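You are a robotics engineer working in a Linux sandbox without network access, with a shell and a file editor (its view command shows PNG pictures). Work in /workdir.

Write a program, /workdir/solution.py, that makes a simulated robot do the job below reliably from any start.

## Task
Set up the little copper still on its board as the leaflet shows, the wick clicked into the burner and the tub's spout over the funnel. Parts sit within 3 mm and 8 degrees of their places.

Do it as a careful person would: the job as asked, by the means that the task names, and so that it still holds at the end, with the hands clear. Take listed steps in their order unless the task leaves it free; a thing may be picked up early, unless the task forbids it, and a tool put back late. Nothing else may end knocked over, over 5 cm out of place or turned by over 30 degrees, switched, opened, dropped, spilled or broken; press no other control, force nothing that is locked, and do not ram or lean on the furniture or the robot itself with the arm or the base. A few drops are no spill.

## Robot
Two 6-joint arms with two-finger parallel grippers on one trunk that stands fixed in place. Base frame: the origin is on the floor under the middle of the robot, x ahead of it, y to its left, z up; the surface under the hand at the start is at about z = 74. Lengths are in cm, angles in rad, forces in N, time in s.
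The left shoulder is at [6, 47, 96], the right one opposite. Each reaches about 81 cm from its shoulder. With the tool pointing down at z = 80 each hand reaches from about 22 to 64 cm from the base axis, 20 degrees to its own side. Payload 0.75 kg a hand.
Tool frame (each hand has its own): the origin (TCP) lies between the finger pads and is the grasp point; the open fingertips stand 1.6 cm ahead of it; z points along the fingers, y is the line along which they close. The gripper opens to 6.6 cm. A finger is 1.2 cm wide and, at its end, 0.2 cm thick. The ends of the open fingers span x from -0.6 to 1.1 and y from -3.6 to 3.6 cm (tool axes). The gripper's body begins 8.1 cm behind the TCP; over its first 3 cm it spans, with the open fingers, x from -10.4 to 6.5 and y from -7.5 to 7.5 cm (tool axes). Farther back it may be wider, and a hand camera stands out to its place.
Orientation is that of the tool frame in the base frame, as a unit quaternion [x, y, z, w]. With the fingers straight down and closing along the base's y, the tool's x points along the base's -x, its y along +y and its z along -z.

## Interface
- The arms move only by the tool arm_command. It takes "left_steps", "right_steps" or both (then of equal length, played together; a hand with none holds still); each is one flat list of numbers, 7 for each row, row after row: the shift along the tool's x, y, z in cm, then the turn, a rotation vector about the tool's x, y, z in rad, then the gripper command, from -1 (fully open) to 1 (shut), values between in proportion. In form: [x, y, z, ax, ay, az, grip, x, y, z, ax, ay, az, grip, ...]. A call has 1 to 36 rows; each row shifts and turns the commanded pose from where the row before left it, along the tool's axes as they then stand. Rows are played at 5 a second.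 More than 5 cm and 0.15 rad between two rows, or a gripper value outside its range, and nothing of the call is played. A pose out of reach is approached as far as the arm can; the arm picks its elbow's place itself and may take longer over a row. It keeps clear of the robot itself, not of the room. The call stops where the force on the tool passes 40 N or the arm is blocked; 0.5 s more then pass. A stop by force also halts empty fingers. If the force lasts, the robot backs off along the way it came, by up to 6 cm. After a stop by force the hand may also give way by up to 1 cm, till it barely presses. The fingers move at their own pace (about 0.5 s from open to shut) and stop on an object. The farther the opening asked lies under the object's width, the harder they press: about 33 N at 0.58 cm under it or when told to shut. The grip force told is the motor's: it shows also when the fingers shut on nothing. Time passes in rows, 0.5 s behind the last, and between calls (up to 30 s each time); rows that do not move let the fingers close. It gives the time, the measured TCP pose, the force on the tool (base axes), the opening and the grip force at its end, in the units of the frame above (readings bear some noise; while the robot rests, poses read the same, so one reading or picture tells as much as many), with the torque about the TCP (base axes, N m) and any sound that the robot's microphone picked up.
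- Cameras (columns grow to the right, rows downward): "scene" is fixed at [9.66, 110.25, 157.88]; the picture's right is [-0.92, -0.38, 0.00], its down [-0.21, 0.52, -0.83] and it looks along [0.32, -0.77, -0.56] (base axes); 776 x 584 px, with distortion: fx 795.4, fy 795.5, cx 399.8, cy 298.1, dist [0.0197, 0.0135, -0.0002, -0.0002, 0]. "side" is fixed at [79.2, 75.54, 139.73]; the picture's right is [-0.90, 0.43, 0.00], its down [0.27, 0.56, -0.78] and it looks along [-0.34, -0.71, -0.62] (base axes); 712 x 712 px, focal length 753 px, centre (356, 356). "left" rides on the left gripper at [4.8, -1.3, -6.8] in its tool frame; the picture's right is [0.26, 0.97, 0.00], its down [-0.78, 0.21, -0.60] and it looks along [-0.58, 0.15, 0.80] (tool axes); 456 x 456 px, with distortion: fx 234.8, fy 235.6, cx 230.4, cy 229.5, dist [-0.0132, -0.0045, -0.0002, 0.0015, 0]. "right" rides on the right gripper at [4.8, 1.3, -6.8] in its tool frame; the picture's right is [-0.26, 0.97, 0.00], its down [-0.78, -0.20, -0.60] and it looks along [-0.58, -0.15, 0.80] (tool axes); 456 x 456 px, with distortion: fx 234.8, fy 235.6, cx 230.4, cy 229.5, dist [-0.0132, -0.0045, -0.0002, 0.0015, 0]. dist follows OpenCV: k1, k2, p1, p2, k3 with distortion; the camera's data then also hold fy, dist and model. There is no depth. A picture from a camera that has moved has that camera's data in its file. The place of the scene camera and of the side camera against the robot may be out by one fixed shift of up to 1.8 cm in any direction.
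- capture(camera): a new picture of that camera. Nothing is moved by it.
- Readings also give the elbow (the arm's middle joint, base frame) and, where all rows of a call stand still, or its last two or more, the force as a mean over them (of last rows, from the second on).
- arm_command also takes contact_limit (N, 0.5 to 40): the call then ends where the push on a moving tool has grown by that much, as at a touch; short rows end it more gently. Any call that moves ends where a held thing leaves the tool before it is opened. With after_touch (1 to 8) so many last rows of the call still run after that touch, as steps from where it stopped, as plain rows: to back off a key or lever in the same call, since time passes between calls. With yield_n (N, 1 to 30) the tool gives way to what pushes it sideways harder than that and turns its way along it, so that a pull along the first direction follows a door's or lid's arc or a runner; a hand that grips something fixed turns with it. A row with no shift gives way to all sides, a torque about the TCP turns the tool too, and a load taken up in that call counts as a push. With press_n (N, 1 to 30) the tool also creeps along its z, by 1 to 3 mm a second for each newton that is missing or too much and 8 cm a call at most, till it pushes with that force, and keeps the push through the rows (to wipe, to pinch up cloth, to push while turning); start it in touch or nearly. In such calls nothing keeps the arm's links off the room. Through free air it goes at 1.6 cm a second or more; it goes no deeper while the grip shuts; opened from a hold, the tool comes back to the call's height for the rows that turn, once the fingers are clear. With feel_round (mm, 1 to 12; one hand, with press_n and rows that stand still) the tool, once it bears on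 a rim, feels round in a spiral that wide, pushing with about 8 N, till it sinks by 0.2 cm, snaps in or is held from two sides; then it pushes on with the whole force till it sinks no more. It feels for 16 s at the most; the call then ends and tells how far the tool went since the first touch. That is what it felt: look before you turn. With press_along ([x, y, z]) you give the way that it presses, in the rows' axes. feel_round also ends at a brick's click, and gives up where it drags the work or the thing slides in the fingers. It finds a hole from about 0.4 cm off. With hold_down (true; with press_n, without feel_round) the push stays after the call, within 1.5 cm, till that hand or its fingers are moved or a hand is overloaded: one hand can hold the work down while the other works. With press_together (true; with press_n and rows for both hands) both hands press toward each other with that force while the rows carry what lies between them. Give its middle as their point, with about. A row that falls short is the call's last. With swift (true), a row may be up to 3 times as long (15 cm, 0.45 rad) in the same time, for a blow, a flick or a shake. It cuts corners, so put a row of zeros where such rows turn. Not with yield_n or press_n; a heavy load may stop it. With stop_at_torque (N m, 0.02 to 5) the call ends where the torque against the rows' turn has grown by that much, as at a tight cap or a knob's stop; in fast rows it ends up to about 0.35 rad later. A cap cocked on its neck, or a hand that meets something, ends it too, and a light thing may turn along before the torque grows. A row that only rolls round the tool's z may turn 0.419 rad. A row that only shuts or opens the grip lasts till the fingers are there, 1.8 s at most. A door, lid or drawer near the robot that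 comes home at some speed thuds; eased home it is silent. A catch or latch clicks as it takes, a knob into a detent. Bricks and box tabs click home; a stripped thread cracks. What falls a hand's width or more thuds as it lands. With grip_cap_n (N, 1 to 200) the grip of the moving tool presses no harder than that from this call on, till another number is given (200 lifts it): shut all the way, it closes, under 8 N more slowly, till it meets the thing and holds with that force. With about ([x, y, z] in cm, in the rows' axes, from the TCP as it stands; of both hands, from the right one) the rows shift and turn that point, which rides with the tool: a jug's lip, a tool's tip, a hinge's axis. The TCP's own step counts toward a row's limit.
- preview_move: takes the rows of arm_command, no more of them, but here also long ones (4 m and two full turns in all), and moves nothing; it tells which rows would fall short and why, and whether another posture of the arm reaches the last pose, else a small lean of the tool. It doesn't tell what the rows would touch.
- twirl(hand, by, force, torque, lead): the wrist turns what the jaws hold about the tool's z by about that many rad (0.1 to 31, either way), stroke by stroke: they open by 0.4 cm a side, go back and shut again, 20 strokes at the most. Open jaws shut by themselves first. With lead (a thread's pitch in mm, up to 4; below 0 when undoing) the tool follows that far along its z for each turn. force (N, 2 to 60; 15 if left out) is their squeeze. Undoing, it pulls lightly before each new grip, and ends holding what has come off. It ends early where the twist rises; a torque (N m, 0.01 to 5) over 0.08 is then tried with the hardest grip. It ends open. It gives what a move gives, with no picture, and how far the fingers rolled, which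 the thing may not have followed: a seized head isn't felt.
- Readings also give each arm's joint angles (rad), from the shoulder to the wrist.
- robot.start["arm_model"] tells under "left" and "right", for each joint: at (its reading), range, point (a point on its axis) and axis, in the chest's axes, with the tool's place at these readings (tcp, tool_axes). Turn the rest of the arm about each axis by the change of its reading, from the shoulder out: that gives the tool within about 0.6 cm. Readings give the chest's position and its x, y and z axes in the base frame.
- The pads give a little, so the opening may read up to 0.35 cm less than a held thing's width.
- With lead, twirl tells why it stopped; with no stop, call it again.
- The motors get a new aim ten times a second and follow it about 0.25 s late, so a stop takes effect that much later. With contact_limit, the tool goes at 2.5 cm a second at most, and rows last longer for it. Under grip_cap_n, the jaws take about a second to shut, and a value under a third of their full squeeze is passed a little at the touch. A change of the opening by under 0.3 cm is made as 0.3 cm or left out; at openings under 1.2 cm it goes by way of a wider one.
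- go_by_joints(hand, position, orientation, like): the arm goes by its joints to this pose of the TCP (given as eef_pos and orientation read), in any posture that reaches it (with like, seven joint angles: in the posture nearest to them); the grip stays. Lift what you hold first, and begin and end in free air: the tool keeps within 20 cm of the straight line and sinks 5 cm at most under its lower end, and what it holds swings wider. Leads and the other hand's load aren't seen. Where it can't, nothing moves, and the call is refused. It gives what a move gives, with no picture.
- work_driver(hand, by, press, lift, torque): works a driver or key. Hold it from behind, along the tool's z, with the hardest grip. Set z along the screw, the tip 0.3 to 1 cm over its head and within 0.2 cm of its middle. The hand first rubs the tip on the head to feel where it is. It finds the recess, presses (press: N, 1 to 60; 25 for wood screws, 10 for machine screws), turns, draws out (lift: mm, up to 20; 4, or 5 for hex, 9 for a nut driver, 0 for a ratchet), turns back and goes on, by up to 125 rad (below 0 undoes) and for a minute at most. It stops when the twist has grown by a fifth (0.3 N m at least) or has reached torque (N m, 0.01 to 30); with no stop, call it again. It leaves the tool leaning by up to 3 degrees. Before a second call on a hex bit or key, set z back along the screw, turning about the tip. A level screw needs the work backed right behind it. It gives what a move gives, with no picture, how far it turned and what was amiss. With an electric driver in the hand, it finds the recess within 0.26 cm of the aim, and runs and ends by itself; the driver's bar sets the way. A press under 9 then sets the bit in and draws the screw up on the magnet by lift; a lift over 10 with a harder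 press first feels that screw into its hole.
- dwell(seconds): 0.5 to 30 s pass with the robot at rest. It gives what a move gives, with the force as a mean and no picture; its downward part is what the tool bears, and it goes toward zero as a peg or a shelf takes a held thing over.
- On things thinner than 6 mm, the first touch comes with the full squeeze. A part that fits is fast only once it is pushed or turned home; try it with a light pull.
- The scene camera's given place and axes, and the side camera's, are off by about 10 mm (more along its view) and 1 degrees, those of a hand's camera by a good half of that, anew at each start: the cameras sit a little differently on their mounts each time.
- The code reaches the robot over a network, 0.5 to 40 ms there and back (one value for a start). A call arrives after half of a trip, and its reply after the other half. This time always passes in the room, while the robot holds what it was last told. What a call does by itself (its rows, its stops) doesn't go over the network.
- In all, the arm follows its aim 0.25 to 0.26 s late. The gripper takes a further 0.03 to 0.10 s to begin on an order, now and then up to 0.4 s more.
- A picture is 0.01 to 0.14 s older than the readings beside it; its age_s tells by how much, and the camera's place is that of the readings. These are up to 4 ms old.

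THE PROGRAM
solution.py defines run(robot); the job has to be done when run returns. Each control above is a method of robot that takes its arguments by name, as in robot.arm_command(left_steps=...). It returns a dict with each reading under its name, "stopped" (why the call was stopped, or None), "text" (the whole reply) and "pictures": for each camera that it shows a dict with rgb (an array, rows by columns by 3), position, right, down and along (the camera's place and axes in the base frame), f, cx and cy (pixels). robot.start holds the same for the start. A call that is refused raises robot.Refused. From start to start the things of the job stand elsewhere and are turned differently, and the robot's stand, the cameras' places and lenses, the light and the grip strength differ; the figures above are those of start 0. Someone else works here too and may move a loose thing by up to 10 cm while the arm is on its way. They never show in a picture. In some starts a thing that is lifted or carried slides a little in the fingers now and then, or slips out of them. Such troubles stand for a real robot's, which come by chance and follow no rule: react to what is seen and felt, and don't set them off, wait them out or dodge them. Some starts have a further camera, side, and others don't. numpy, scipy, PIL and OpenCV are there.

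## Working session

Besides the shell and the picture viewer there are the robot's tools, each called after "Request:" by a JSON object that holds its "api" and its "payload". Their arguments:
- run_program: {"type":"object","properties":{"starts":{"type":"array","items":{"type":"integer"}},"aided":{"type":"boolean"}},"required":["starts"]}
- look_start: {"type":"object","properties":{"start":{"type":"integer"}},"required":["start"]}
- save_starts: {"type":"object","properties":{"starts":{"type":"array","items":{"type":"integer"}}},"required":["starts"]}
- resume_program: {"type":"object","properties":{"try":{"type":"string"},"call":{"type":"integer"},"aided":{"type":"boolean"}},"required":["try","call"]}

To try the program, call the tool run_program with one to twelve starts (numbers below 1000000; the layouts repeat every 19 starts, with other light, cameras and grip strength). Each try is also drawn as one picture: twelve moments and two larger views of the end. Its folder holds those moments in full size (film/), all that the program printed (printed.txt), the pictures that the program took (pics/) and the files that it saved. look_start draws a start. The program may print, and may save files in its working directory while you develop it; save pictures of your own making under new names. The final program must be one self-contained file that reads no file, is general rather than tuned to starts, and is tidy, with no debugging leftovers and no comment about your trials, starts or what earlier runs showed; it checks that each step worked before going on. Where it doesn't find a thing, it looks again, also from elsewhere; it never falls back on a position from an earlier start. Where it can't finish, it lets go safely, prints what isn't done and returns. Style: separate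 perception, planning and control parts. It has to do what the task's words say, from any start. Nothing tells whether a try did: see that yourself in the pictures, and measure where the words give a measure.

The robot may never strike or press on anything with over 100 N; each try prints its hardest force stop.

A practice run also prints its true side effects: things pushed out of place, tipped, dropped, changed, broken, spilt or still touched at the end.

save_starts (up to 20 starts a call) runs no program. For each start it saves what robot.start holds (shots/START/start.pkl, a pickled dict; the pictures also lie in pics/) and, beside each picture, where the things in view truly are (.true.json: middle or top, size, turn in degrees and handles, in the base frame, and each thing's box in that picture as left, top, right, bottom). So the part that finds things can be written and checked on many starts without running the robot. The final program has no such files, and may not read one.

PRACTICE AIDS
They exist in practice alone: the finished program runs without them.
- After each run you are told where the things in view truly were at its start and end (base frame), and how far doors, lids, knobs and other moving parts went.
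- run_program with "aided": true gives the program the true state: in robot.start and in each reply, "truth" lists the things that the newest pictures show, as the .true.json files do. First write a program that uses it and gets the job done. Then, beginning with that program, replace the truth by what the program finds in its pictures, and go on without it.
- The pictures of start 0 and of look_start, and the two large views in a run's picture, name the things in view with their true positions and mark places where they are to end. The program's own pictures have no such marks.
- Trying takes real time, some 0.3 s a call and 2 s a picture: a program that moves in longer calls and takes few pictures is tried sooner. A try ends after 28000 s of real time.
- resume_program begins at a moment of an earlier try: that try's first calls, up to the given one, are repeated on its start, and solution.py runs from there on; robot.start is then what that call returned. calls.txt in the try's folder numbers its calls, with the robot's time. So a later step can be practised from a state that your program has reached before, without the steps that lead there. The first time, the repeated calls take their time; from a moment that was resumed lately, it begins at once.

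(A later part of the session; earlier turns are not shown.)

```bash
cd /workdir; cat src/d_picture.py src/e_belief.py src/f_tracker.py
```

```text
# =====================================================================================
# Perception: pictures, and where a model's edges lie in them
# =====================================================================================

EDGE_COLOURS = np.array([[0.33, 0.33, 0.33], [0.75, -0.75, 0.0], [0.3, 0.3, -0.6]], np.float32)


class Picture:
    def __init__(self, side, data):
        self.side = side
        self.arms = {}
        self.rgb = np.asarray(data["rgb"])
        self.size = np.array(self.rgb.shape[1::-1])
        self.focal = np.array([data["f"], data.get("fy", data["f"])])
        self.centre = np.array([data["cx"], data["cy"]])
        self.dist = np.array(data.get("dist", np.zeros(5)), float)
        u, _, v = np.linalg.svd(np.c_[data["right"], data["down"], data["along"]])
        self.told = pose(data["position"], u @ v)
        self.contrast = cv2.GaussianBlur(self.rgb.astype(np.float32) @ EDGE_COLOURS.T, (0, 0), 0.5)

    def project(self, view, points):
        """Pixels of points for a camera at pose view; those out of the lens's range land far outside."""
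        local = (np.asarray(points) - view[:3, 3]) @ view[:3, :3]
        x, y = np.moveaxis(local[..., :2] / np.maximum(local[..., 2:], 1e-3), -1, 0)
        r2 = x * x + y * y
        k1, k2, p1, p2, k3 = self.dist
        gain = 1 + r2 * (k1 + r2 * (k2 + r2 * k3))
        bent = np.stack([x * gain + 2 * p1 * x * y + p2 * (r2 + 2 * x * x),
                         y * gain + 2 * p2 * x * y + p1 * (r2 + 2 * y * y)], -1)
        return np.where(((r2 < 3) & (local[..., 2] > 0.5))[..., None], bent * self.focal + self.centre, -1e4)

    def rays(self, view, pixels):
        matrix = np.array([[self.focal[0], 0, self.centre[0]], [0, self.focal[1], self.centre[1]], [0, 0, 1]])
        flat = cv2.undistortPoints(np.asarray(pixels, float).reshape(-1, 1, 2), matrix, self.dist).reshape(-1, 2)
        return unit(np.c_[flat, np.ones(len(flat))]) @ view[:3, :3].T

    def holds(self, pixels, border=3):
        return ((pixels > border) & (pixels < self.size - 1 - border)).all(-1)

    def edge_strength(self, pixels, normals, offsets):
        """The colour's slope across each edge point, at these offsets along its normal."""
        spots = pixels[:, None] + offsets[:, None] * normals[:, None]
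        along = normals[:, None, ::-1] * [1, -1]
        slope = 0
        for side in (-1.3, 0, 1.3):
            for sign in (-1, 1):
                at = (spots + side * along + sign * 0.6 * normals[:, None]).astype(np.float32)
                slope = slope + sign * cv2.remap(self.contrast, at, None, cv2.INTER_CUBIC,
                                                 borderMode=cv2.BORDER_REPLICATE)
        return np.linalg.norm(slope, axis=-1) / 3.6

    @cached_property
    def tints(self):
        """At half size: each pixel's redness, blueness and brightness, as logarithms against the table's."""
        logs = np.log(cv2.resize(self.rgb.astype(np.float32), None, fx=0.5, fy=0.5, interpolation=cv2.INTER_AREA) + 12)
        tints = logs @ np.array([[1, 0, 1 / 3], [-1, -1, 1 / 3], [0, 1, 1 / 3]], np.float32)
        green = -cv2.blur(tints[..., :2], (5, 5)).max(-1)
        return tints - np.median(tints[green >= np.percentile(green, 85)], axis=0)

    @cached_property
    def paints(self):
        """At half size: the log-likelihood of each paint at each pixel."""
        result = {}
        for paint, clusters in PAINTS.items():
            density = sum((1 + (((self.tints - row[:3]) / row[3:]) ** 2).sum(-1) / 8) ** -5.5 / np.prod(row[3:])
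                          for row in np.array(clusters, np.float32))
            result[paint] = np.log(density / len(clusters) + 0.02)
        return result

    @cached_property
    def table_top(self):
        """At half size: the convex hull of the table's colour."""
        green = cv2.erode((self.paints["table"] > 5).astype(np.uint8), np.ones((5, 5)))
        return cv2.fillConvexPoly(green, cv2.convexHull(cv2.findNonZero(green)), 1) > 0 if green.any() else green > 0

    @cached_property
    def edge_maps(self):
        """For eight directions of the normal: how clearly an edge runs through each pixel, from 0 to 1."""
        slopes = np.stack([cv2.Sobel(self.contrast, -1, *order) for order in ((1, 0), (0, 1))], -1) / 8
        normals = rot_z(np.arange(8) * np.pi / 8)[:, :2, 0].T.astype(np.float32)
        across = np.sqrt(((slopes @ normals) ** 2).sum(2))
        clear = np.maximum(across - np.roll(across, 4, axis=-1), 0)
        return clear / (clear + 5)

    def edge_nearness(self, pixels, normals, radius):
        """For sets of edge points: how clear an edge with the same normal lies within about radius pixels."""
        size = 2 * int(radius) + 1
        maps = cv2.GaussianBlur(cv2.dilate(self.edge_maps, np.ones((size, size))), (0, 0), 0.3 + radius / 2)
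        x, y = np.moveaxis(np.clip(pixels + 0.5, 0, self.size - 1).astype(int), -1, 0)
        return np.where(self.holds(pixels, 0), maps[y, x, np.round(heading(normals) * 8 / np.pi).astype(int) % 8], 0.3)


class Outline:
    """The visible edge points of the wanted bodies; each body is a list of solids with a pose.

    moves tells how each point's pixel follows seven numbers for each wanted body: its shift, its turn,
    and by how many pixels it looks fatter than it is. rates is the part of that along the point's normal.
    """

    def __init__(self, picture, view, bodies, wanted, step=4.0):
        self.picture = picture
        eye, focal = view[:3, 3], picture.focal[0]
        solids = [(solid, place @ solid.place) for shape, place in bodies.values() for solid in shape]
        found = []
        for index, name in enumerate(wanted):
            shape, body_place = bodies[name]
            for number, solid in enumerate(shape):
                place = body_place @ solid.place
                offset = apply(place, solid.middle) - eye
                distance = np.linalg.norm(offset)
                if offset @ view[:3, 2] < 0.55 * distance - solid.reach:
                    continue
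                for points, tangents, outward, contour in solid.edges(apply(inverse(place), eye), step * distance / focal):
                    found.append(np.c_[apply(place, points), tangents @ place[:3, :3].T, outward @ place[:3, :3].T,
                                       contour, np.full((len(points), 2), (index, number))])
        table = np.vstack(found + [np.zeros((0, 12))])
        table = table[picture.holds(picture.project(view, table[:, :3]))]
        sight = table[:, :3] + 0.03 * table[:, 6:9] - eye
        table = table[cast(solids, eye, unit(sight))[0] > np.linalg.norm(sight, axis=1) - 0.12]
        points = table[:, :3]
        pixels = picture.project(view, points)
        slopes = np.stack([picture.project(view, points + 0.01 * axis) - pixels for axis in np.eye(3)], -1) / 0.01
        normals = unit(np.einsum("nij,nj->ni", slopes, table[:, 3:6]))[:, ::-1] * [1, -1]
        normals *= np.where(np.einsum("ni,nij,nj->n", normals, slopes, table[:, 6:9]) < 0, -1, 1)[:, None]
        contour = table[:, 9] > 0
        keep = ~self._crowded(pixels, normals, contour, step)
        self.pixels, self.normals, self.contour = pixels[keep], normals[keep], contour[keep]
        self.body, self.solid = table[keep, 10].astype(int), table[keep, 11].astype(int)
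        levers = points[keep] - np.array([bodies[name][1][:3, 3] for name in wanted])[self.body]
        slopes = np.concatenate([slopes[keep], np.cross(levers[:, None], slopes[keep]),
                                 (self.normals * self.contour[:, None])[..., None]], -1)
        owner = self.body[:, None] == np.arange(len(wanted))
        self.moves = (slopes[:, :, None] * owner[:, None, :, None]).reshape(len(slopes), 2, 7 * len(wanted))
        self.rates = np.einsum("ni,nik->nk", self.normals, self.moves)

    @staticmethod
    def _crowded(pixels, normals, contour, step):
        """Creases that run so close beside another edge that the picture blurs the two into one."""
        crowded = np.zeros(len(pixels), bool)
        if len(pixels):
            a, b = cKDTree(pixels).query_pairs(step, output_type="ndarray").T
            gap = np.abs(((pixels[a] - pixels[b]) * normals[a]).sum(1))
            close = (np.abs((normals[a] * normals[b]).sum(1)) > 0.9) & (gap > 0.5) & (gap < 2.5)
            crowded[a[close]] = crowded[b[close]] = True
        return crowded & ~contour

    def candidates(self, reach, count=4):
        """For each point: the offsets of the strongest picture edges along its normal, and their worth."""
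        if not len(self.pixels):
            return np.zeros((0, count)), np.zeros((0, count))
        offsets = np.arange(-reach - 0.5, reach + 0.6, 0.5)
        strength = self.picture.edge_strength(self.pixels, self.normals, offsets)
        left, middle, right = strength[:, :-2], strength[:, 1:-1], strength[:, 2:]
        peak = np.where((middle > left) & (middle >= right), middle, 0)
        where = offsets[1:-1] + 0.25 * (left - right) / np.minimum(left + right - 2 * middle, -1e-6) * (peak > 0)
        best = np.argsort(-peak, axis=1)[:, :count]
        peak, where = np.take_along_axis(peak, best, 1), np.take_along_axis(where, best, 1)
        worth = peak ** 2 / (peak ** 2 + 4.0 ** 2) * np.sqrt(peak / (peak[:, :1] + 1e-6))
        return where, worth * np.where(self.contour, 1.0, 0.6)[:, None]


def soft_match(where, worth, moved, blur):
    """Each point's likely edge offset, and its weight, once the points have moved by so many pixels."""
    likely = worth * np.exp(-0.5 * ((where - moved[:, None]) / blur) ** 2)
    total = likely.sum(1)
    return (likely * where).sum(1) / (total + 1e-9), total / (total + 0.25)

# =====================================================================================
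# Perception: one Kalman filter for the arms' true shape, the cameras' mounts and the things' poses
# =====================================================================================


class Belief:
    """A tree of frames: things ride on the table (None), on a hand (its side's name) or on another thing."""

    SHOULDER = (0.6, 0.6, 0.5, 0.006, 0.006, 0.006)
    OFFSETS = (0.008, 0.01, 0.012, 0.03, 0.03, 0.03)
    SLACK = np.array([1.5, 2.5, 2.5, 3.5, 3.5, 3.5]) * 1e-3
    MOUNT = (0.5, 0.5, 0.6, 0.009, 0.009, 0.009)

    def __init__(self):
        self.value, self.parent, self.block, self.shape = {}, {}, {}, {}
        self.joints = {}
        self.cov = np.zeros((0, 0))

    def branch(self):
        """A copy to try something on."""
        other = copy(self)
        other.__dict__ = {key: item.copy() for key, item in self.__dict__.items()}
        return other

    def adopt(self, other):
        self.__dict__ = other.__dict__

    def put(self, name, value, spread, parent=None):
        """Sets a frame anew; spread is its uncertainty along and about its own axes."""
        if name not in self.block:
            self.block[name] = slice(len(self.cov), len(self.cov) + 6)
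            self.cov = np.pad(self.cov, (0, 6))
        self.value[name], self.parent[name] = value, parent
        self.cov[self.block[name]] = self.cov[:, self.block[name]] = 0
        self.loosen(name, spread)

    def loosen(self, name, spread, axes=np.eye(6)):
        self.cov[self.block[name], self.block[name]] += (axes * np.square(spread)) @ axes.T

    def add_arm(self, side, joints, mount):
        self.joints[side] = joints
        self.put((side, "shoulder"), Linkage.nominal(side).base, self.SHOULDER)
        self.put((side, "offsets"), np.zeros(6), self.OFFSETS)
        self.put((side, "slack"), np.zeros(6), self.SLACK)
        self.put((side, "camera"), mount, self.MOUNT, side)

    def add_thing(self, name, place, spread, parent=None):
        self.put(name, inverse(self.pose(parent)) @ place, spread, parent)
        self.shape[name] = SHAPES[name]

    def move_arm(self, side, joints, width):
        """The joints' slack changes the more, the farther they turn."""
        kept = np.exp(-np.abs(joints - self.joints[side]) / 0.25)
        block = self.block[side, "slack"]
        self.value[side, "slack"] = self.value[side, "slack"] * kept
        self.cov[block] *= kept[:, None]
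        self.cov[:, block] *= kept
        self.loosen((side, "slack"), self.SLACK * np.sqrt(1 - kept ** 2))
        self.joints[side] = joints
        for sign, shape in FINGERS.items():
            self.put((side, sign), pose((0, sign * width / 2, 0)), (0, 0.02, 0, 0, 0, 0), side)
            self.shape[side, sign] = shape

    def recall(self, picture):
        """Puts the arms as they stood for this picture."""
        for side, (joints, width) in picture.arms.items():
            self.move_arm(side, joints, width)

    def forget(self, name):
        self.shape.pop(name, None)

    def hand_over(self, name, parent):
        """Lets a thing ride on another frame from now on."""
        place, block = self.pose(name), self.block[name]
        change = np.eye(len(self.cov))
        change[block] = inverse(adjoint(place[:3, 3], place[:3, :3])) @ (self.slopes(name) - self.slopes(parent))
        self.cov = change @ self.cov @ change.T
        self.value[name], self.parent[name] = inverse(self.pose(parent)) @ place, parent

    def linkage(self, side):
        return replace(Linkage.nominal(side), base=self.value[side, "shoulder"],
                       offsets=self.value[side, "offsets"] + self.value[side, "slack"])

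    def pose(self, name):
        if name in SIDES:
            return self.linkage(name).tool(self.joints[name])
        return pose() if name is None else self.pose(self.parent[name]) @ self.value[name]

    def chain(self, name):
        """A frame, the one that it rides on, and so on."""
        return [] if name is None else [name] + self.chain(self.parent.get(name))

    def root(self, name):
        """The hand that carries a thing, or else the thing on the table that does."""
        return self.chain(name)[-1]

    def things(self):
        return [name for name in self.shape if name in SHAPES]

    def bodies(self):
        """Everything that can hide something or be in the way, as shapes with poses."""
        bodies = {name: (shape, self.pose(name)) for name, shape in self.shape.items()}
        for side in SIDES:
            frames = self.linkage(side).frames(self.joints[side])
            bodies.update({(side, "upper"): (LIMB, frames[1]), (side, "fore"): (LIMB, frames[2]),
                           (side, "palm"): (PALMS[side], frames[5])})
        return bodies

    def slopes(self, name):
        """How a frame's twist follows from a change of the filter's state."""
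        if name is None:
            return np.zeros((6, len(self.cov)))
        if name in SIDES:
            result = self.slopes((name, "shoulder"))
            for part in ("offsets", "slack"):
                result[:, self.block[name, part]] = self.linkage(name).twists(self.joints[name])
            return result
        result, place = self.slopes(self.parent[name]), self.pose(name)
        result[:, self.block[name]] = adjoint(place[:3, 3], place[:3, :3])
        return result

    def relative(self, name, other):
        """How a frame's step against another frame follows from a change of the state."""
        return inverse(adjoint(self.pose(name)[:3, 3])) @ (self.slopes(name) - self.slopes(other))

    def doubt(self, name, other):
        """The standard deviation of a frame's origin against another frame, in its worst direction."""
        slopes = self.relative(name, other)[:3]
        return np.sqrt(np.linalg.eigvalsh(slopes @ self.cov @ slopes.T)[-1])

    def learn(self, slopes, noise, weights, pull):
        """Takes in a measurement of slopes @ state + noise, given in information form."""
        reach = self.cov @ slopes.T
        gain = reach @ inverse(np.eye(len(slopes)) + weights @ (slopes @ reach + noise))
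        self.cov = self.cov - gain @ weights @ reach.T
        self.cov = (self.cov + self.cov.T) / 2
        state = gain @ pull
        for name, value in self.value.items():
            step = state[self.block[name]]
            self.value[name] = value + step if value.ndim == 1 else value @ nudged(pose(), step)


class Fit:
    """Lays the edges of some bodies onto a picture's, as far as the belief's doubts allow."""

    NOISE = np.array([0.015, 0.015, 0.015, 0.002, 0.002, 0.002, 0.3])
    FEWEST = 12

    def __init__(self, belief, picture, names):
        self.belief, self.picture = belief, picture
        camera = (picture.side, "camera")
        self.view = belief.pose(camera)
        self.bodies = {name: body for name, body in belief.bodies().items() if name != (picture.side, "palm")}
        self.names, self.scores = list(names), {}
        self.outline = self._outline(np.zeros(7 * len(names)))
        if len(self.outline.pixels) < self.FEWEST:
            return
        self.slopes = np.vstack([np.pad(belief.relative(name, camera), ((0, 1), (0, 0))) for name in names])
        self.noise = np.diag(np.tile(self.NOISE ** 2, len(names)))
        self.spread = self.slopes @ belief.cov @ self.slopes.T + self.noise
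        self.steps = self._search()
        for blur in (2.2, 1.4, 0.9):
            self._refine(blur)
        for index, name in enumerate(names):
            own = (self.outline.body == index) & self.outline.contour
            if own.sum() >= self.FEWEST:
                self.scores[name] = self.weight[own].mean() / 0.8

    def _outline(self, steps):
        moved = {name: (self.bodies[name][0], nudged(self.bodies[name][1], step[:6]))
                 for name, step in zip(self.names, steps.reshape(-1, 7))}
        return Outline(self.picture, self.view, {**self.bodies, **moved}, self.names)

    def _search(self):
        """Tries many likely steps, then ever finer changes of the best ones."""
        outline, dice = self.outline, np.random.default_rng(0)
        values, vectors = np.linalg.eigh(self.spread)
        root = vectors * np.sqrt(np.maximum(values, 0))
        _, sizes, axes = np.linalg.svd(outline.rates @ root / np.sqrt(len(outline.rates)), full_matrices=False)
        if sizes[0] < 1.0:
            return np.zeros(len(root))
        root, sizes = root @ axes[sizes > 0.5].T, sizes[sizes > 0.5]
        some = dice.permutation(len(outline.pixels))[:250]
        moves = (outline.moves[some] @ root).reshape(-1, len(sizes)).T
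        trials = 1.3 * dice.normal(size=(2000, len(sizes)))
        for radius in np.geomspace(np.clip(sizes[0] / 3, 1.5, 6), 0.8, 7):
            pixels = outline.pixels[some] + (trials @ moves).reshape(len(trials), -1, 2)
            nearness = self.picture.edge_nearness(pixels, outline.normals[some], radius).mean(1)
            best = trials[np.argsort(0.5 * (trials ** 2).sum(1) - 70 * nearness)[:50]]
            trials = np.repeat(best, 12, axis=0)
            trials = np.r_[best, trials + np.minimum(0.7 * radius / sizes, 0.6) * dice.normal(size=trials.shape)]
        return root @ best[0]

    def _refine(self, blur):
        self.outline = self._outline(self.steps)
        where, worth = self.outline.candidates(round(2.5 * blur + 1))
        drawn = self.outline.rates @ (self.steps * np.tile([1, 1, 1, 1, 1, 1, 0], len(self.names)))
        for _ in range(4):
            target, self.weight = soft_match(where, worth, self.outline.rates @ self.steps - drawn, blur)
            self.target = target + drawn
            weights, pull = self._information(self.weight / blur ** 2)
            self.steps = self.spread @ np.linalg.solve(np.eye(len(pull)) + weights @ self.spread, pull)

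    def _information(self, weight):
        weighted = self.outline.rates.T * weight
        return weighted @ self.outline.rates, weighted @ self.target

    def commit(self, least=0.6):
        """Teaches the belief what the bodies show that fit well enough; returns their names."""
        good = [name for name, score in self.scores.items() if score >= least]
        if good:
            used = np.isin(self.outline.body, [self.names.index(name) for name in good])
            self.belief.learn(self.slopes, self.noise, *self._information(self.weight * used))
        return good


SURE = 0.7
JOLT = np.array([1, 1, 1, 0.25, 0.25, 0.25])


def jolt(belief, name, size):
    """Allows for a thing having moved by about size; one that stands on the table stays level."""
    level = belief.parent[name] is None and upright(belief.pose(name))
    belief.loosen(name, size * JOLT * ((1, 1, 0, 0, 0, 0.4) if level else 1))


def track(belief, picture, watched):
    """Follows the things near the camera, group by group; returns how well each that shows fits.

    The watched things come last, and are also sought farther from where they are believed to be.
    """
    groups, scores = {}, {}
    for name in belief.things():
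        if np.linalg.norm(belief.pose(name)[:3, 3] - picture.told[:3, 3]) < 42 and name != "leaflet":
            groups.setdefault(belief.root(name), []).append(name)
    for names in sorted(groups.values(), key=lambda names: (any(name in watched for name in names), -len(names))):
        best = Fit(belief.branch(), picture, names)
        for name in (name for name in names if name in watched):
            for size in (0.25, 0.9):
                if best.scores.get(name, 1) < 0.95 - 0.15 * size:
                    trial = belief.branch()
                    jolt(trial, name, size)
                    fit = Fit(trial, picture, names)
                    if fit.scores.get(name, 0) > max(best.scores[name] + 0.05, SURE):
                        best = fit
        best.commit(SURE)
        belief.adopt(best.belief)
        scores.update(best.scores)
    return scores
```

```bash
cd /workdir; cat src/g_finder.py src/h_space.py
```

```text
# =====================================================================================
# Perception: finding a thing whose pose is unknown, first by its colours, then by its edges
# =====================================================================================


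class Sought:
    """A thing with whatever rides on it, and about a hundred spots on it with their paints."""

    def __init__(self, belief, name):
        self.names = [name] + [other for other in belief.things() if other != name and belief.root(other) == name]
        self.shape = list(SHAPES[name])
        for rider in self.names[1:]:
            self.shape += placed(SHAPES[rider], inverse(belief.pose(name)) @ belief.pose(rider))
        spacings = np.array([0.3 + solid.reach / 20 for solid in self.shape])
        skins = [skin_of([solid], spacing) for solid, spacing in zip(self.shape, spacings)]
        areas = [len(skin) for skin in skins] * spacings ** 2
        dice = np.random.default_rng(0)
        spots = [(point, solid.paint) for solid, skin, share in zip(self.shape, skins, areas / areas.sum())
                 for point in dice.permutation(skin)[:int(min(7, 50 / len(skins)) + 80 * share)]]
        self.spots, self.paints = (np.array(column) for column in zip(*spots))
        self.middle = self.spots.mean(0)
        self.extent = np.linalg.norm(self.spots - self.middle, axis=1).mean()


def resting_poses(name):
    """The ways in which a part may stand or lie on the table: one for each side of its profile's hull."""
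    hull = ConvexHull(skin_of(SHAPES[name], 0.2)[:, 1:].round(1))
    long = np.linalg.norm(np.diff(hull.points[hull.simplices], axis=1), axis=-1)[:, 0] > 0.7
    tilts = wrap(-np.pi / 2 - heading(hull.equations[long]))
    return on_table(name, rot_about(0, thinned((tilts if name in KEYED else np.abs(tilts))[:, None], 0.2)[:, 0]))


def on_table(name, turns):
    return pose(np.outer(TABLE - (skin_of(SHAPES[name], 0.3) @ turns[:, 2].T).min(0), UP), turns)


class Clues:
    """What a picture's colours show that the known things do not explain."""

    def __init__(self, belief, picture, sought):
        belief.recall(picture)
        self.picture, self.sought, self.view = picture, sought, belief.pose((picture.side, "camera"))
        solids = [(solid, place @ solid.place) for name, (shape, place) in belief.bodies().items()
                  if name != (picture.side, "palm") for solid in shape]
        eye, (columns, rows) = self.view[:3, 3], picture.size // 4
        rays = picture.rays(self.view, grid(np.arange(rows), np.arange(columns))[:, ::-1] * 4 + 1.5)
        depth, which = cast(solids, eye, rays)
        ground = (eye + rays * (eye[2] - TABLE) / np.maximum(-rays[:, 2:], 1e-3))[:, :2]
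        outside = ((ground < TABLE_SPAN[0]) | (ground > TABLE_SPAN[1])).any(1)
        depth[outside & ~picture.table_top[::2, ::2].ravel()] = 0

        def widened(values):
            wide = cv2.dilate(values.reshape(rows, columns).astype(np.float32), np.ones((3, 3)))
            return cv2.resize(wide, picture.tints.shape[1::-1], interpolation=cv2.INTER_NEAREST)

        self.depth = -widened(-np.minimum(depth, 1e3))
        shown = np.array([solid.paint for solid, _ in solids] + ["table"])[which]
        explained = np.maximum(picture.paints["table"], np.max(list(picture.paints.values()), axis=0) - 4)
        for paint in set(shown):
            explained = np.maximum(explained, np.where(widened(shown == paint), picture.paints[paint], -9))
        kinds, self.kind = np.unique(sought.paints, return_inverse=True)
        gains = [cv2.GaussianBlur(np.clip((picture.paints[paint] - explained) / 3, -1, 1), (0, 0), 0.6) for paint in kinds]
        self.main = gains[self.kind[0]]
        gains = [gain if paint == "table" else np.maximum(gain, np.minimum(self.main, 0.4))
                 for gain, paint in zip(gains, kinds)]
        window = (int(2.2 * sought.extent * picture.focal[0] / (eye[2] - TABLE)) | 1,) * 2
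        self.gains = np.array([gain - gain.clip(0) * cv2.blur(gain.clip(0), window) for gain in gains])

    def guesses(self, rests, count, dice):
        """Poses that put some spot of the thing onto a pixel of its main paint."""
        pixels = np.argwhere((self.gains[self.kind[0]] > 0.3) & (self.depth > 8))[:, ::-1] * 2 + 0.5
        if not len(pixels):
            return np.zeros((0, 4, 4))
        rays = self.picture.rays(self.view, dice.choice(pixels, count))
        poses = pose(rotation=rot_z(dice.uniform(0, 2 * np.pi, count))) @ dice.choice(rests, count)
        spots = apply(poses, dice.choice(self.sought.spots, (count, 1)))[:, 0]
        return shifted(poses, self.view[:3, 3] + rays * (spots[:, 2:] - self.view[2, 3]) / rays[:, 2:] - spots)

    def weigh(self, poses):
        """For each pose: the mean gain of the thing's spots, and the share of them in plain view."""
        points = apply(poses, self.sought.spots)
        pixels = self.picture.project(self.view, points)
        x, y = np.moveaxis(np.clip(pixels, 0, self.picture.size - 1).astype(int) // 2, -1, 0)
        plain = self.picture.holds(pixels) & (np.linalg.norm(points - self.view[:3, 3], axis=-1) < self.depth[y, x] + 1)
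        return np.array([(self.gains[self.kind, y, x] * plain).mean(-1), plain.mean(-1)])

    def spill(self, place):
        """The share of the thing's outline beyond which its paint goes on."""
        outline = Outline(self.picture, self.view, {None: (self.sought.shape, place)}, [None])
        pixels = outline.pixels + 2.9 * outline.normals
        if not len(pixels):
            return 0.0
        solids = [(solid, place @ solid.place) for solid in self.sought.shape]
        x, y = pixels.T.astype(int) // 2
        counted = (cast(solids, self.view[:3, 3], self.picture.rays(self.view, pixels))[1] < 0) & (self.depth[y, x] > 8)
        return (self.main[y, x] > 0.3)[counted].sum() / (counted.sum() + 3)


@dataclass
class Find:
    """A pose that was checked against the pictures, and the belief that follows if it is taken."""
    mark: float
    place: np.ndarray
    spread: tuple
    belief: Belief


class Finder:
    """Looks for one thing in some pictures."""

    STANDING, LYING, LOOSE = (0.8, 0.8, 0.01, 0.002, 0.002, 0.1), (0.5, 0.5, 0.08, 0.08, 0.08, 0.3), (0.5,) * 3 + (0.3,) * 3

    def __init__(self, belief, pictures, name):
        self.name, self.pictures, self.sought = name, pictures, Sought(belief, name)
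        self.belief, self.dice = belief, np.random.default_rng(0)
        self.clues = self._clues(belief, [])

    def _clues(self, belief, known):
        belief = belief.branch()
        belief.shape.update({name: [] for name in self.sought.names} | {self.name: known})
        if self.name not in belief.value:
            belief.forget(self.name)
        return [Clues(belief, picture, self.sought) for picture in self.pictures]

    def _fill(self, poses):
        gain, plain = sum(clues.weigh(poses) for clues in self.clues)
        return gain / (plain + 0.5)

    def _distinct(self, poses, spacing, count):
        """The best of the poses that lie at least spacing apart."""
        fills = self._fill(poses)
        poses = poses[np.argsort(-fills)[:(fills > -0.1).sum()]]
        centres = apply(poses, self.sought.middle[None])[:, 0]
        return poses[np.isin(centres[:, 0], thinned(centres, spacing)[:count, 0])][:count]

    def finds(self, rests, spread, count=5):
        """The few poses that suit the colours best, each checked."""
        poses = np.vstack([clues.guesses(rests, 2400 // len(self.clues), self.dice) for clues in self.clues])
        possible = ((poses[:, :2, 3] > (23, -64)) & (poses[:, :2, 3] < (76, 74))).all(1)
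        if self.name != "leaflet" and "leaflet" in self.belief.shape:
            across, behind, _ = apply(inverse(self.belief.pose("leaflet")), poses[:, :3, 3]).T
            possible &= (behind < -1.5) | (np.abs(across) > 26)
        best = self._distinct(poses[possible], 1.5, 2 * count)
        if not len(best):
            return []
        free, size, middle = spread == self.LOOSE, self.sought.extent, self.sought.middle
        for scale in np.geomspace(0.3 * size, 0.15, 6):
            steps = self.dice.normal(size=(len(best), 40, 6)) * scale * [1, 1, free, free / size, free / size, 1 / size]
            steps[:, :8] = np.outer(np.arange(8) * np.pi / 4, np.eye(6)[5])
            trials = nudged((best @ pose(middle)).repeat(40, 0), steps.reshape(-1, 6)) @ pose(-middle)
            best = trials.reshape(-1, 40, 4, 4)[np.arange(len(best)), self._fill(trials).reshape(-1, 40).argmax(1)]
        return [self.check(place, spread) for place in self._distinct(best, 1.0, count)]

    def check(self, place, spread):
        """Fits a pose to the edges in the clearest pictures."""
        belief = self.belief.branch()
        belief.add_thing(self.name, place, np.zeros(6))
        belief.loosen(self.name, spread, np.kron(np.eye(2), place[:3, :3].T))
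        plain = np.array([clues.weigh(place[None])[1, 0] for clues in self.clues])
        marks, weights = [0.0], [0.03]
        for index in np.argsort(-plain)[:min(4, (plain > 0.2).sum())]:
            clues = self.clues[index]
            belief.recall(clues.picture)
            fit = Fit(belief, clues.picture, self.sought.names)
            fit.commit()
            seen = clues.view @ inverse(belief.pose((clues.picture.side, "camera"))) @ belief.pose(self.name)
            gain, share = clues.weigh(seen[None])[:, 0]
            if fit.scores:
                marks.append(np.mean(list(fit.scores.values())) + 0.3 * gain / (share + 0.01) - 0.5 * clues.spill(seen))
                weights.append(share)
        return Find(np.average(marks, weights=weights) - 0.03 * (spread == self.LOOSE), belief.pose(self.name), spread, belief)

    def attitudes(self, find):
        """Checks every way of lying at the place of a find, on the table or on something low."""
        rests = resting_poses(self.name)
        poses = [pose(rotation=rot_z(turn)) @ rest for rest in rests
                 for turn in np.arange(0, 6.2, 0.63 if abs(rest[2, 2]) < 0.98 else 7)]
        shifts = apply(find.place, self.sought.middle) - apply(np.array(poses), self.sought.middle[None])[:, 0]
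        finds = [self.check(shifted(place, shift * (1, 1, 0)), self.LYING) for place, shift in zip(poses, shifts)]
        finds += [self.check(shifted(place, shift), self.LOOSE) for place, shift in zip(poses, shifts) if shift[2] > 0.4]
        best = max(finds, key=lambda other: other.mark)
        return [best, self.check(best.place, self.LOOSE)]

    def all_finds(self, tipped):
        finds = self.finds(pose(TABLE * UP)[None], self.STANDING)
        if self.name in IN_HOLDER and "holder" in self.belief.shape:
            finds.append(self.check(self.belief.pose("holder") @ IN_HOLDER[self.name], self.STANDING))
        if self.name == "wick" or (tipped and self.name in SEATS):
            anyhow = on_table(self.name, Rotation.random(200, random_state=0).as_matrix())
            finds += self.finds(resting_poses(self.name), self.LYING, 3)
            finds += self.finds(shifted(anyhow, np.outer(np.linspace(0, 1.5, 200), UP)), self.LOOSE, 3)
            if finds:
                finds += self.attitudes(max(finds, key=lambda find: find.mark))
        return finds

    def best_turn(self, find):
        """With the thing's main solid taken as known, its other solids tell how it is turned."""
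        middle = pose(apply(find.place, self.sought.shape[0].middle))
        poses = middle @ pose(rotation=rot_z(np.arange(0, 360, 3) * DEG)) @ inverse(middle) @ find.place
        gain, plain = sum(clues.weigh(poses) for clues in self._clues(find.belief, self.sought.shape[:1]))
        fills = gain / (plain.max() + 0.5)
        finds = {index: self.check(poses[index], find.spread) for index in {0, 60, fills.argmax()}}
        return finds[max(finds, key=lambda index: finds[index].mark + fills[index])]


def find_things(belief, pictures, names, tipped=False):
    """Finds things that look alike, each in a place of its own, and tells the belief; returns their marks."""
    finders = [Finder(belief, pictures, name) for name in names]
    choices = [finder.all_finds(tipped) for finder in finders]
    spots = [[pose((*find.place[:2, 3], TABLE)) for find in finds if find.mark > 0.85] for finds in choices]
    for index, (finder, finds) in enumerate(zip(finders, choices)):
        finds += [finder.check(spot, Finder.STANDING) for spot in sum(spots[:index] + spots[index + 1:], [])]
        choices[index] = sorted([find for find in finds if find.mark > 0.4], key=lambda find: -find.mark)[:12] + [None]

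    def worth(choice):
        finds = [find for find in choice if find]
        return sum(find.mark for find in finds) - sum(np.linalg.norm(a.place[:3, 3] - b.place[:3, 3]) < 3
                                                      for a, b in combinations(finds, 2))

    marks = {}
    for name, find in zip(names, max(product(*choices), key=worth)):
        find = find and Finder(belief, pictures, name).best_turn(find)
        if find and find.mark > 0.7:
            belief.adopt(find.belief)
            marks[name] = find.mark
    return marks

# =====================================================================================
# Planning: free space and routes through it
# =====================================================================================

CRUISE = TABLE + 10.5


def other_side(side):
    return SIDES[side == "left"]


@cache
def hand_points(side):
    """Points on a shut hand, which finger each moves with, and the room it needs: more, the farther from the tips."""
    found = []
    for sign, shape in [(0, PALMS[side]), *FINGERS.items()]:
        points = skin_of(shape, 0.3)
        points = points[np.argsort(-points[:, 2], kind="stable")]
        points = thinned(points, np.clip(0.3 + 0.17 * (1.6 - points[:, 2]), 0.3, 1.9))
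        found.append(np.c_[points, np.full(len(points), sign), np.clip(0.11 * (1.6 - points[:, 2]), 0.1, 1.4)])
    table = np.vstack(found)
    return table[:, :3], table[:, 3], table[:, 4]


@cache
def part_points(name):
    return skin_of(SHAPES[name], 0.9)


def spare_room(points, pads, obstacles):
    """For each set of points: how much farther they are from the obstacles than need be, up to 2 cm."""
    flat, pads = points.reshape(-1, 3), np.tile(pads, len(points))
    spare = np.full(len(flat), 2.0)
    squares = (flat ** 2).sum(1)
    for shape, place, margin in obstacles:
        middles = np.array([apply(place @ solid.place, solid.middle) for solid in shape])
        centre = middles[0]
        reach = (np.linalg.norm(middles - centre, axis=1) + [solid.reach for solid in shape]).max()
        close = np.flatnonzero(squares - 2 * flat @ centre + centre @ centre < (reach + margin + pads + 2) ** 2)
        for solid, middle in zip(shape, middles):
            near = close[np.linalg.norm(flat[close] - middle, axis=1) < solid.reach + margin + pads[close] + spare[close]]
            if len(near):
                distance = solid.distance(apply(inverse(place @ solid.place), flat[near]))
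                spare[near] = np.minimum(spare[near], distance - pads[near] - margin)
    return spare.reshape(len(points), -1).min(1)


class Space:
    """The room around one arm. The other arm is left out, unless its joints are listed in others."""

    ARM_MARGIN = 2.5

    def __init__(self, belief, side, others=(), skip=()):
        self.belief, self.side, self.linkage = belief, side, belief.linkage(side)
        self.load = [apply(belief.value[name], part_points(name)) for name in belief.things() if belief.parent[name] == side]
        self.obstacles = [(PLATFORM, pose(), 1.0)]
        self.obstacles += [(SHAPES[name], belief.pose(name), 1.5 * (name == "leaflet")) for name in belief.things()
                           if belief.root(name) not in SIDES and name not in skip]
        self.obstacles += [body for joints in others for body in self._other_arm(joints)]

    def _other_arm(self, joints):
        other, moved = other_side(self.side), self.belief.branch()
        moved.joints[other] = joints
        return [(*body, self.ARM_MARGIN) for name, body in moved.bodies().items()
                if name[0] == other or moved.root(name) == other]

    def crowded(self, postures, other_joints):
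        """Whether the other arm is in the way of any of these postures."""
        points, pads = self.points(postures, OPEN, True)
        return spare_room(points, pads, self._other_arm(other_joints)).min() < 0

    def points(self, joints, opening, loaded):
        """For each row of joints: points on the arm, and the room that each needs."""
        hand, signs, pads = hand_points(self.side)
        hand = np.vstack([hand + np.outer(signs, (0, opening / 2, 0))] + (self.load if loaded else []))
        frames = self.linkage.frames(joints)
        limb = np.outer(np.arange(0, 31, 3.0), UP)
        points = np.concatenate([apply(frames[5], hand), apply(frames[2], limb)], axis=1)
        return points, np.r_[pads, np.full(len(hand) - len(pads), 0.3), np.full(len(limb), 5.0)]

    def lowest(self, joints, opening, loaded=True):
        return self.points(joints, opening, loaded)[0][..., 2].min(1)

    def clearance(self, joints, opening, loaded=True, floor=TABLE):
        """For each row of joints: the room to spare, up to 2 cm."""
        points, pads = self.points(joints, opening, loaded)
        over_table = (points[..., 2] - np.maximum(TABLE + pads, floor)).min(1)
        return np.minimum(spare_room(points, pads, self.obstacles), over_table)

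    def route(self, start, goal, opening):
        """Waypoints from start to goal that keep above the loose things, and wide of the rest."""
        ends = np.array([start, goal])
        end_points = self.linkage.tool(ends)[:, :3, 3]
        end_spare = np.minimum(self.clearance(ends, opening, floor=CRUISE - 2), 1.5) - 0.2

        def spare(joints):
            away = np.linalg.norm(self.linkage.tool(joints)[:, None, :3, 3] - end_points, axis=-1)
            wanted = np.minimum((end_spare + 0.2 * away).min(1), 1.5)
            return self.clearance(joints, opening, floor=CRUISE - 2) - wanted

        @cache
        def passable(a, b):
            return spare(np.linspace(nodes[a], nodes[b], int(effort(nodes[a], nodes[b]) / 0.035) + 3)).min() > 0

        nodes = ends
        if passable(0, 1):
            return [goal]
        nodes = np.r_[ends, self._stations(start, goal, spare)]
        lengths = effort(nodes[:, None], nodes) + 0.25
        for _ in range(250):
            before = dijkstra(lengths, indices=0, return_predecessors=True)[1]
            if before[1] < 0:
                break
            chain = [1]
            while chain[0]:
                chain.insert(0, before[chain[0]])
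            blocked = next((pair for pair in zip(chain, chain[1:]) if not passable(*pair)), None)
            if blocked is None:
                return list(nodes[chain[1:]])
            lengths[blocked] = np.inf
        raise NoWay(f"no free way for the {self.side} arm")

    def _stations(self, start, goal, spare):
        """Free postures beside the straight way, mostly above it and nearer to the shoulder."""
        dice = np.random.default_rng(0)
        shares = np.clip(dice.uniform(-0.3, 1.3, (400, 1)), 0, 1)
        tools = self.linkage.tool(start + shares * (goal - start))
        inward = unit((self.linkage.base[:3, 3] - tools[:, :3, 3]) * (1, 1, 0))
        shifts = dice.uniform(0, 1, (400, 1)) * inward + np.outer(dice.uniform(-0.1, 1.2, 400), UP)
        joints = self.linkage.solve(shifted(tools, (shifts + 0.3 * dice.normal(size=(400, 3))) * dice.uniform(3, 22, (400, 1))))
        joints = joints[self.linkage.room(joints) > 0.02][:150]
        return joints[spare(joints) > 0][:36] if len(joints) else joints


def effort(a, b):
    """A distance between postures."""
    return np.linalg.norm((a - b) * (1, 1, 0.8, 0.35, 0.4, 0.25), axis=-1)
```

```bash
cd /workdir; cat src/i_plans.py src/j_arm.py
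```

```text
# =====================================================================================
# Planning: how to hold a part, where to set it down on the way, and from where to look
# =====================================================================================

HOVER = 2.5
PITCHES = np.multiply.outer([1, -1], [0.1, 10, 20, 28, 36, 44, 52, 60, 75, 90, 105, 120, 140, 160]).ravel() * DEG
TURNS = np.arange(0, 360, 10) * DEG
FAIR_COST = 6.5


def approach_opening(name):
    hold = HOLDS[name]
    return min(OPEN, hold.width + (1.4 if hold.wall else 2.0))


def release_opening(name):
    return min(OPEN, HOLDS[name].width + 1.2)


def seat_pose(belief, seat):
    """Where a seat is now; the tub's points along the board, and the pipe's lies between its two sockets."""
    place = belief.pose(seat.base) @ seat.place
    if seat is SEATS["tub"]:
        return pose(place[:3, 3], belief.pose("board")[:3, :3])
    if seat is SEATS["pipe"]:
        short, long = apply(belief.pose("helmet"), (0, 0, 2.51)), apply(belief.pose("coil"), (0, 0, 7.21))
        return pose((short + long) / 2, rot_z(heading(long - short)))
    return place


def seat_error(belief, name, seat):
    """The shift and the turn that would bring a part onto a seat; a round part may be turned anyhow about its axis."""
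    place, goal = belief.pose(name), seat_pose(belief, seat)
    if name in KEYED:
        return difference(goal, place)
    return np.r_[goal[:3, 3] - place[:3, 3], rot_log(rot_onto(goal[:3, 2], place[:3, 2]))]


def foreseen(belief, name):
    """The belief as it will be when this part's turn has come."""
    belief = belief.branch()
    for earlier, seat in takewhile(lambda item: item[0] != name, SEATS.items()):
        belief.add_thing(earlier, seat_pose(belief, seat), np.zeros(6))
    return belief


def grip_pose(name, pitch, wall, bearing):
    """The tool's pose in a part's frame; wall tells on which side a part is taken that is held by its wall."""
    hold, axes = HOLDS[name], tool_axes(bearing, pitch)
    height = hold.tip + hold.reach * np.abs(np.cos(pitch)) + 0.5 * np.abs(np.sin(pitch))
    contact = (hold.x, 0, 0) + np.multiply.outer(height, UP) + np.expand_dims(wall * hold.radius, -1) * axes[..., 1]
    return pose(contact - axes @ (0.19, 0, 1.6 - hold.reach), axes)


@dataclass
class Column:
    """A hand's upright way down to a tool pose; rise is how far above that it starts."""
    side: str
    tool: np.ndarray
    rise: float

    def postures(self, belief):
        """From the top to the bottom."""
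        return belief.linkage(self.side).solve(shifted(self.tool, np.outer([1, 0.5, 0], self.rise * UP)))


class Site:
    """A pose of a part, and how well hands get at it there; depth is how far it sits in its base."""

    def __init__(self, belief, name, place, depth=0.0):
        self.name, self.place, self.belief = name, place, belief.branch()
        self.belief.add_thing(name, place, np.zeros(6))
        self.opening = release_opening(name) if depth else approach_opening(name)
        self.rise = max(CRUISE - apply(place, part_points(name))[:, 2].min(), depth + HOVER + 1)

    def rate(self, side, tools):
        """What each tool pose costs, and its joints."""
        space = Space(self.belief, side, skip=[self.name])
        levels = [space.linkage.solve(shifted(tools, height * UP)) for height in (0, self.rise / 2, self.rise)]
        room = np.min([space.linkage.room(joints) for joints in levels], axis=0)
        steady = np.abs(levels[0] - levels[2]).max(1) < 1.3
        spare = np.where((room > 0.03) & steady & (tools[:, 2, 2] < -0.3) & (np.abs(tools[:, 2, 1]) < 0.35), 1.0, -1.0)
        for joints in levels:
            free = spare > 0
            if free.any():
                spare[free] = np.minimum(spare[free], space.clearance(joints[free], self.opening))
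        lean = np.arctan2(-tools[:, 2, 0], -tools[:, 2, 2])
        cost = (6 * np.maximum(0.45 - spare, 0) + 12 * np.maximum(0.28 - room, 0) + 8 * np.abs(tools[:, 2, 1])
                + 0.15 * (levels[0][:, 3] ** 2 + levels[0][:, 5] ** 2) + ((lean - 0.4) / 0.6) ** 2)
        return np.where(spare > 0, cost, np.inf), levels[0]

    @cached_property
    def grips(self):
        """Tool poses by pitch, wall and bearing; then their costs and their joints, for each hand."""
        tools = self.place @ part_grips(self.name)
        costs, joints = zip(*[self.rate(side, tools.reshape(-1, 4, 4)) for side in SIDES])
        layout = (2, *tools.shape[:3])
        return tools, np.reshape(costs, layout) + grip_misfits(self.name), np.reshape(joints, (*layout, 6))

    @property
    def least_cost(self):
        return self.grips[1].min()

    @property
    def best_side(self):
        return SIDES[self.grips[1].reshape(2, -1).min(1).argmin()]


@cache
def part_grips(name):
    walls = (-1, 1) if HOLDS[name].wall else (0,)
    return grip_pose(name, *grid(PITCHES, walls, TURNS).T).reshape(len(PITCHES), len(walls), len(TURNS), 4, 4)


@cache
def grip_misfits(name):
    """No cost for a grip in which the hand keeps clear of the part itself, else an endless one."""
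    points, signs, pads = hand_points("left")
    points = apply(part_grips(name).reshape(-1, 4, 4), points + np.outer(signs, (0, HOLDS[name].width / 2 + 0.3, 0)))
    near = np.linalg.norm(points, axis=-1) < 13
    gaps = np.full(near.shape, np.inf)
    gaps[near] = np.min([solid.distance(apply(inverse(solid.place), points[near])) for solid in SHAPES[name]], axis=0)
    return np.where((gaps > pads).all(1), 0, np.inf).reshape(part_grips(name).shape[:3])


def best_transfer(start, goal):
    """The cost and the column of the cheapest grip that suits both sites; a round part may turn on the way."""
    (tools, first, joints), (_, second, later) = start.grips, goal.grips
    costs = first[..., None] + second[..., None, :] + 0.4 * effort(joints[..., None, :], later[..., None, :, :])
    if start.name in KEYED:
        costs = np.where(np.eye(len(TURNS), dtype=bool), costs, np.inf)
    side, *grip, _ = np.unravel_index(costs.argmin(), costs.shape)
    return costs.min(), Column(SIDES[side], tools[tuple(grip)], start.rise)


def plan_drop(belief, name, seat):
    """The column down which a held part goes onto a seat, as it lies in the hand now."""
    side, place = belief.parent[name], shifted(seat_pose(belief, seat), seat.early * UP)
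    site = Site(belief, name, place, seat.depth)
    tools = place @ pose(rotation=rot_z(TURNS[:1] if name in KEYED else TURNS)) @ inverse(belief.value[name])
    costs, joints = site.rate(side, tools)
    costs += 0.4 * effort(joints, belief.joints[side])
    if np.isinf(costs.min()):
        raise Trouble(f"the {name} cannot be set down there as it is held")
    return Column(side, tools[costs.argmin()], site.rise)


def free_spots(beliefs, name, sides, count):
    """Bare places on the table, those first that lie handy for these arms."""
    taken = np.vstack([apply(belief.pose(other), part_points(other))[:, :2] for belief in beliefs
                       for other in belief.things() if other != name and belief.root(other) not in SIDES])
    spots = grid(np.arange(28.0, 66, 2), np.arange(-46.0, 56, 2))
    gap = cKDTree(taken).query(spots)[0] - np.linalg.norm(part_points(name)[:, :2], axis=1).max()
    spots, gap = spots[gap > 1], gap[gap > 1]
    cost = 0.7 * np.maximum(7 - gap, 0) + 0.02 * np.linalg.norm(spots - beliefs[0].pose(name)[:2, 3], axis=1)
    for side in sides:
        cost += np.maximum(np.abs(np.linalg.norm(spots - Linkage.nominal(side).base[:2, 3], axis=1) - 42) - 7, 0) / 4
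    return thinned(spots[np.argsort(cost)], 5)[:count]


def stopovers(beliefs, name, sides, standing):
    """Seats on the table on which a part can wait, standing or lying."""
    rest = pose(TABLE * UP) if standing else min(resting_poses(name), key=lambda rest: abs(rest[2, 2]))
    turns = TURNS[:1] if standing and name not in KEYED else TURNS[::4]
    return [Seat(None, pose((*spot, 0), rot_z(turn)) @ rest) for spot in free_spots(beliefs, name, sides, 8) for turn in turns]


def plan_refuge(belief, name):
    """A bare place on which a held part can be set down."""
    standing = abs(belief.value[name][2, 2]) > 0.4
    for seat in stopovers([belief], name, [belief.parent[name]], standing and name != "wick"):
        with suppress(Trouble):
            plan_drop(belief, name, seat)
            return seat
    raise Trouble(f"there is no place to set the {name} down")


def final_site(belief, name):
    seat = SEATS[name]
    return Site(belief, name, shifted(seat_pose(belief, seat), seat.early * UP), seat.depth)


@dataclass
class Move:
    """A part is taken at the foot of a column, and brought to a seat."""
    name: str
    column: Column
    seat: Seat


def plan_stopover(belief, then, name, to_beat):
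    """A move to a place from which the part gets to its own seat more easily, once things stand as in then."""
    start, goal, move = Site(belief, name, belief.pose(name)), final_site(then, name), None
    if np.isinf(start.least_cost):
        return None
    for seat in stopovers([belief, then], name, {start.best_side, goal.best_side}, upright(start.place)):
        stop = Site(belief, name, seat.place)
        first, column = best_transfer(start, stop)
        if first + 1 < to_beat:
            cost = 1 + max(first, best_transfer(stop if then is belief else Site(then, name, seat.place), goal)[0])
            if cost < to_beat:
                to_beat, move = cost, Move(name, column, seat)
        if to_beat < FAIR_COST - 1:
            break
    return move


def plan_move(belief, name):
    """The next move of the part whose turn it is."""
    cost, column = best_transfer(Site(belief, name, belief.pose(name)), final_site(belief, name))
    move = plan_stopover(belief, belief, name, cost) if cost > FAIR_COST else None
    if move is None and np.isinf(cost):
        raise Trouble(f"no hand can bring the {name} to its place")
    return move or Move(name, column, SEATS[name])


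def plan_clearing(belief, names):
    """A move for one of these later parts, if the growing still would wall it in."""
    for name in names:
        place, then = belief.pose(name), foreseen(belief, name)
        if name != "pipe" and np.linalg.norm(place[:2, 3] - belief.pose("board")[:2, 3]) < 30:
            later = Site(then, name, place).least_cost
            if later > 3.5 and later > Site(belief, name, place).least_cost + 1.5:
                move = plan_stopover(belief, then, name, later + 2)
                if move:
                    return move
    return None


def plan_view(belief, side, target, subjects, busy=(), across=None, distance=20.0):
    """Joints at which the hand's camera has a free, slanting view of a point, best at a right angle to across.

    busy lists the postures of the other arm that must stay free; in the last one it may hide the point.
    """
    dice, linkage, mount = np.random.default_rng(0), belief.linkage(side), belief.value[side, "camera"][:3, 3]
    bearing, pitch, aside, stretch = dice.uniform((-np.pi, -0.1, 0.15, 0.8), (np.pi, 0.9, 0.55, 1.7), (6000, 4)).T
    axes = tool_axes(bearing, pitch)
    sights = np.einsum("nij,nj->ni", axes, unit(np.c_[-np.sin(aside), np.full(6000, -mount[1] / 9), np.cos(aside)]))
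    eyes = target - distance * stretch[:, None] * sights
    joints = linkage.solve(pose(eyes - axes @ mount, axes))
    room = linkage.room(joints)
    costs = (6 * (stretch - 0.9) ** 2 + ((np.arcsin(-sights[:, 2]) - 0.55) / 0.3) ** 2 + 8 * np.maximum(0.3 - room, 0)
             + 0.15 * (joints[:, 3] ** 2 + joints[:, 5] ** 2) + 0.5 * effort(joints, belief.joints[side]))
    if across is not None:
        costs += 4 * np.cos(heading(sights) - heading(across)) ** 2
    costs[(room < 0.06) | (eyes[:, 2] < CRUISE + 3)] = np.inf
    space, seen = Space(belief, side, busy), belief.branch()
    if len(busy):
        seen.joints[other_side(side)] = busy[-1]
    solids = [(solid, place @ solid.place) for name, (shape, place) in seen.bodies().items()
              if name not in subjects and name[0] != side for solid in shape]
    points = target + grid(*[(-1.5, 0, 1.5)] * 2, (0, 1))
    best, chosen = np.inf, None
    for batch in np.argsort(costs)[:min(480, np.isfinite(costs).sum()) // 24 * 24].reshape(-1, 24):
        if costs[batch[0]] > best:
            break
        for index in batch[space.clearance(joints[batch], OPEN, floor=CRUISE - 1.5) > 0.8]:
            if costs[index] < best:
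                offsets = points - eyes[index]
                hidden = cast(solids, eyes[index], unit(offsets))[0] < np.linalg.norm(offsets, axis=1) - 2.5
                best, chosen = min((best, chosen), (costs[index] + 10 * hidden.mean(), index), key=lambda pair: pair[0])
    return None if chosen is None else joints[chosen]

# =====================================================================================
# Control: driving the soft joints
# =====================================================================================


def grip_for(opening):
    return float(np.clip(1 - 2 * opening / OPEN, -1, 1))


class Arm:
    """Plays moves as rows of arm_command, leading each joint by the lag that its friction causes."""

    ROW_SHIFT, ROW_TURN = 4.6, 0.14
    BAND = np.array([2.7, 19, 7, 2, 2, 2]) * 1e-3

    def __init__(self, robot, side):
        self.robot, self.side, self.linkage = robot, side, Linkage.nominal(side)
        self.grip, self.way = -1.0, np.zeros(6)
        self.sag = np.array([0, -10, 0, 0, 0, 0]) * 1e-3
        self.take(robot.start)
        self.aim = self.linkage.tool(self.joints - self.lag(self.joints, 0))

    def take(self, reply):
        self.reply = reply
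        self.joints = np.array(reply[self.side + "_joint angles"])[[0, 1, 3, 4, 5, 6]]
        self.width = reply[self.side + "_gripper_width"]

    @property
    def aim_joints(self):
        return self.linkage.solve(self.aim)

    def lag(self, joints, way):
        """How far from its aim each joint comes to rest, after moving this way."""
        stretch = 30 * (np.sin(joints[..., 1] + Linkage.BEND) + np.sin(joints[..., 1] + joints[..., 2]))
        return self.sag - way * self.BAND + np.multiply.outer(stretch, [0, 0.0007, 0, 0, 0, 0])

    def restate_aim(self):
        """Tells the robot its aim outright, since rows count from an aim that a stop may have changed."""
        self.take(self.robot.go_by_joints(hand=self.side, position=self.aim[:3, 3].tolist(),
                                          orientation=Rotation.from_matrix(self.aim[:3, :3]).as_quat().tolist(),
                                          like=np.insert(self.aim_joints, 2, 0).tolist()))

    def rows_through(self, aims):
        rows = []
        for aim in aims:
            step = inverse(self.aim) @ aim
            shift, turn = step[:3, 3].round(2), rot_log(step[:3, :3]).round(5)
            rows.append([*shift.tolist(), *turn.tolist(), self.grip])
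            self.aim = self.aim @ pose(shift, rot_exp(turn))
        return rows

    def rows_to(self, joints, pace=1.0):
        start = self.aim_joints
        for count in range(1, 400):
            aims = self.linkage.tool(np.linspace(start, joints, count + 1))
            steps = inverse(aims[:-1]) @ aims[1:]
            if max(np.linalg.norm(steps[:, :3, 3], axis=1).max() / self.ROW_SHIFT,
                   np.linalg.norm(rot_log(steps[:, :3, :3]), axis=1).max() / self.ROW_TURN) < pace:
                break
        return self.rows_through(aims[1:])

    def send(self, rows, **options):
        for first in range(0, len(rows), 36):
            steps = [number for row in rows[first:first + 36] for number in row]
            self.take(self.robot.arm_command(**{self.side + "_steps": steps}, **options))
            if self.reply["stopped"] or "out of reach" in self.reply["text"]:
                reason = self.reply["stopped"] or "out of reach"
                self.way = np.zeros(6)
                self.aim = self.linkage.tool(self.joints - self.lag(self.joints, 0))
                self.restate_aim()
                raise Trouble(f"the {self.side} arm stopped: {reason}")

    def follow(self, path, pace=1.0):
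        """Moves the joints' readings along a path through free air."""
        path = np.array(path)
        steps = np.diff(np.r_[[self.joints], path], axis=0)
        ways = np.clip(steps / (0.25 * self.BAND), -1, 1)
        self.send([row for aim in path - self.lag(path, ways) for row in self.rows_to(aim, pace)])
        self.way = ways[-1]
        surprise = self.joints - self.aim_joints - self.lag(self.joints, self.way)
        self.sag = self.sag + np.abs(self.way) * [0.3, 0.7, 0.7, 0.2, 0.2, 0.2] * surprise

    def inch(self, step, **options):
        """A short step of the tool; a big joint that turns back first takes up its lag."""
        change = self.linkage.solve(nudged(self.linkage.tool(self.joints), step)) - self.joints
        way = np.where(np.abs(change) > 0.0004, np.sign(change), self.way)
        lead = (way - self.way) * self.BAND * [1, 1, 1, 0, 0, 0]
        self.way = way
        rows = self.rows_through([self.linkage.tool(self.aim_joints + lead)]) if lead.any() else []
        count = int(np.linalg.norm(step * [1, 1, 1, 15, 15, 15]) / 0.4) + 1
        self.send(rows + self.rows_through(nudged(self.aim, np.linspace(0, step, count + 1)[1:])), **options)

    def set_opening(self, opening, force=200.0):
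        self.grip = grip_for(opening)
        self.send([[0, 0, 0, 0, 0, 0, self.grip]], grip_cap_n=force)
```

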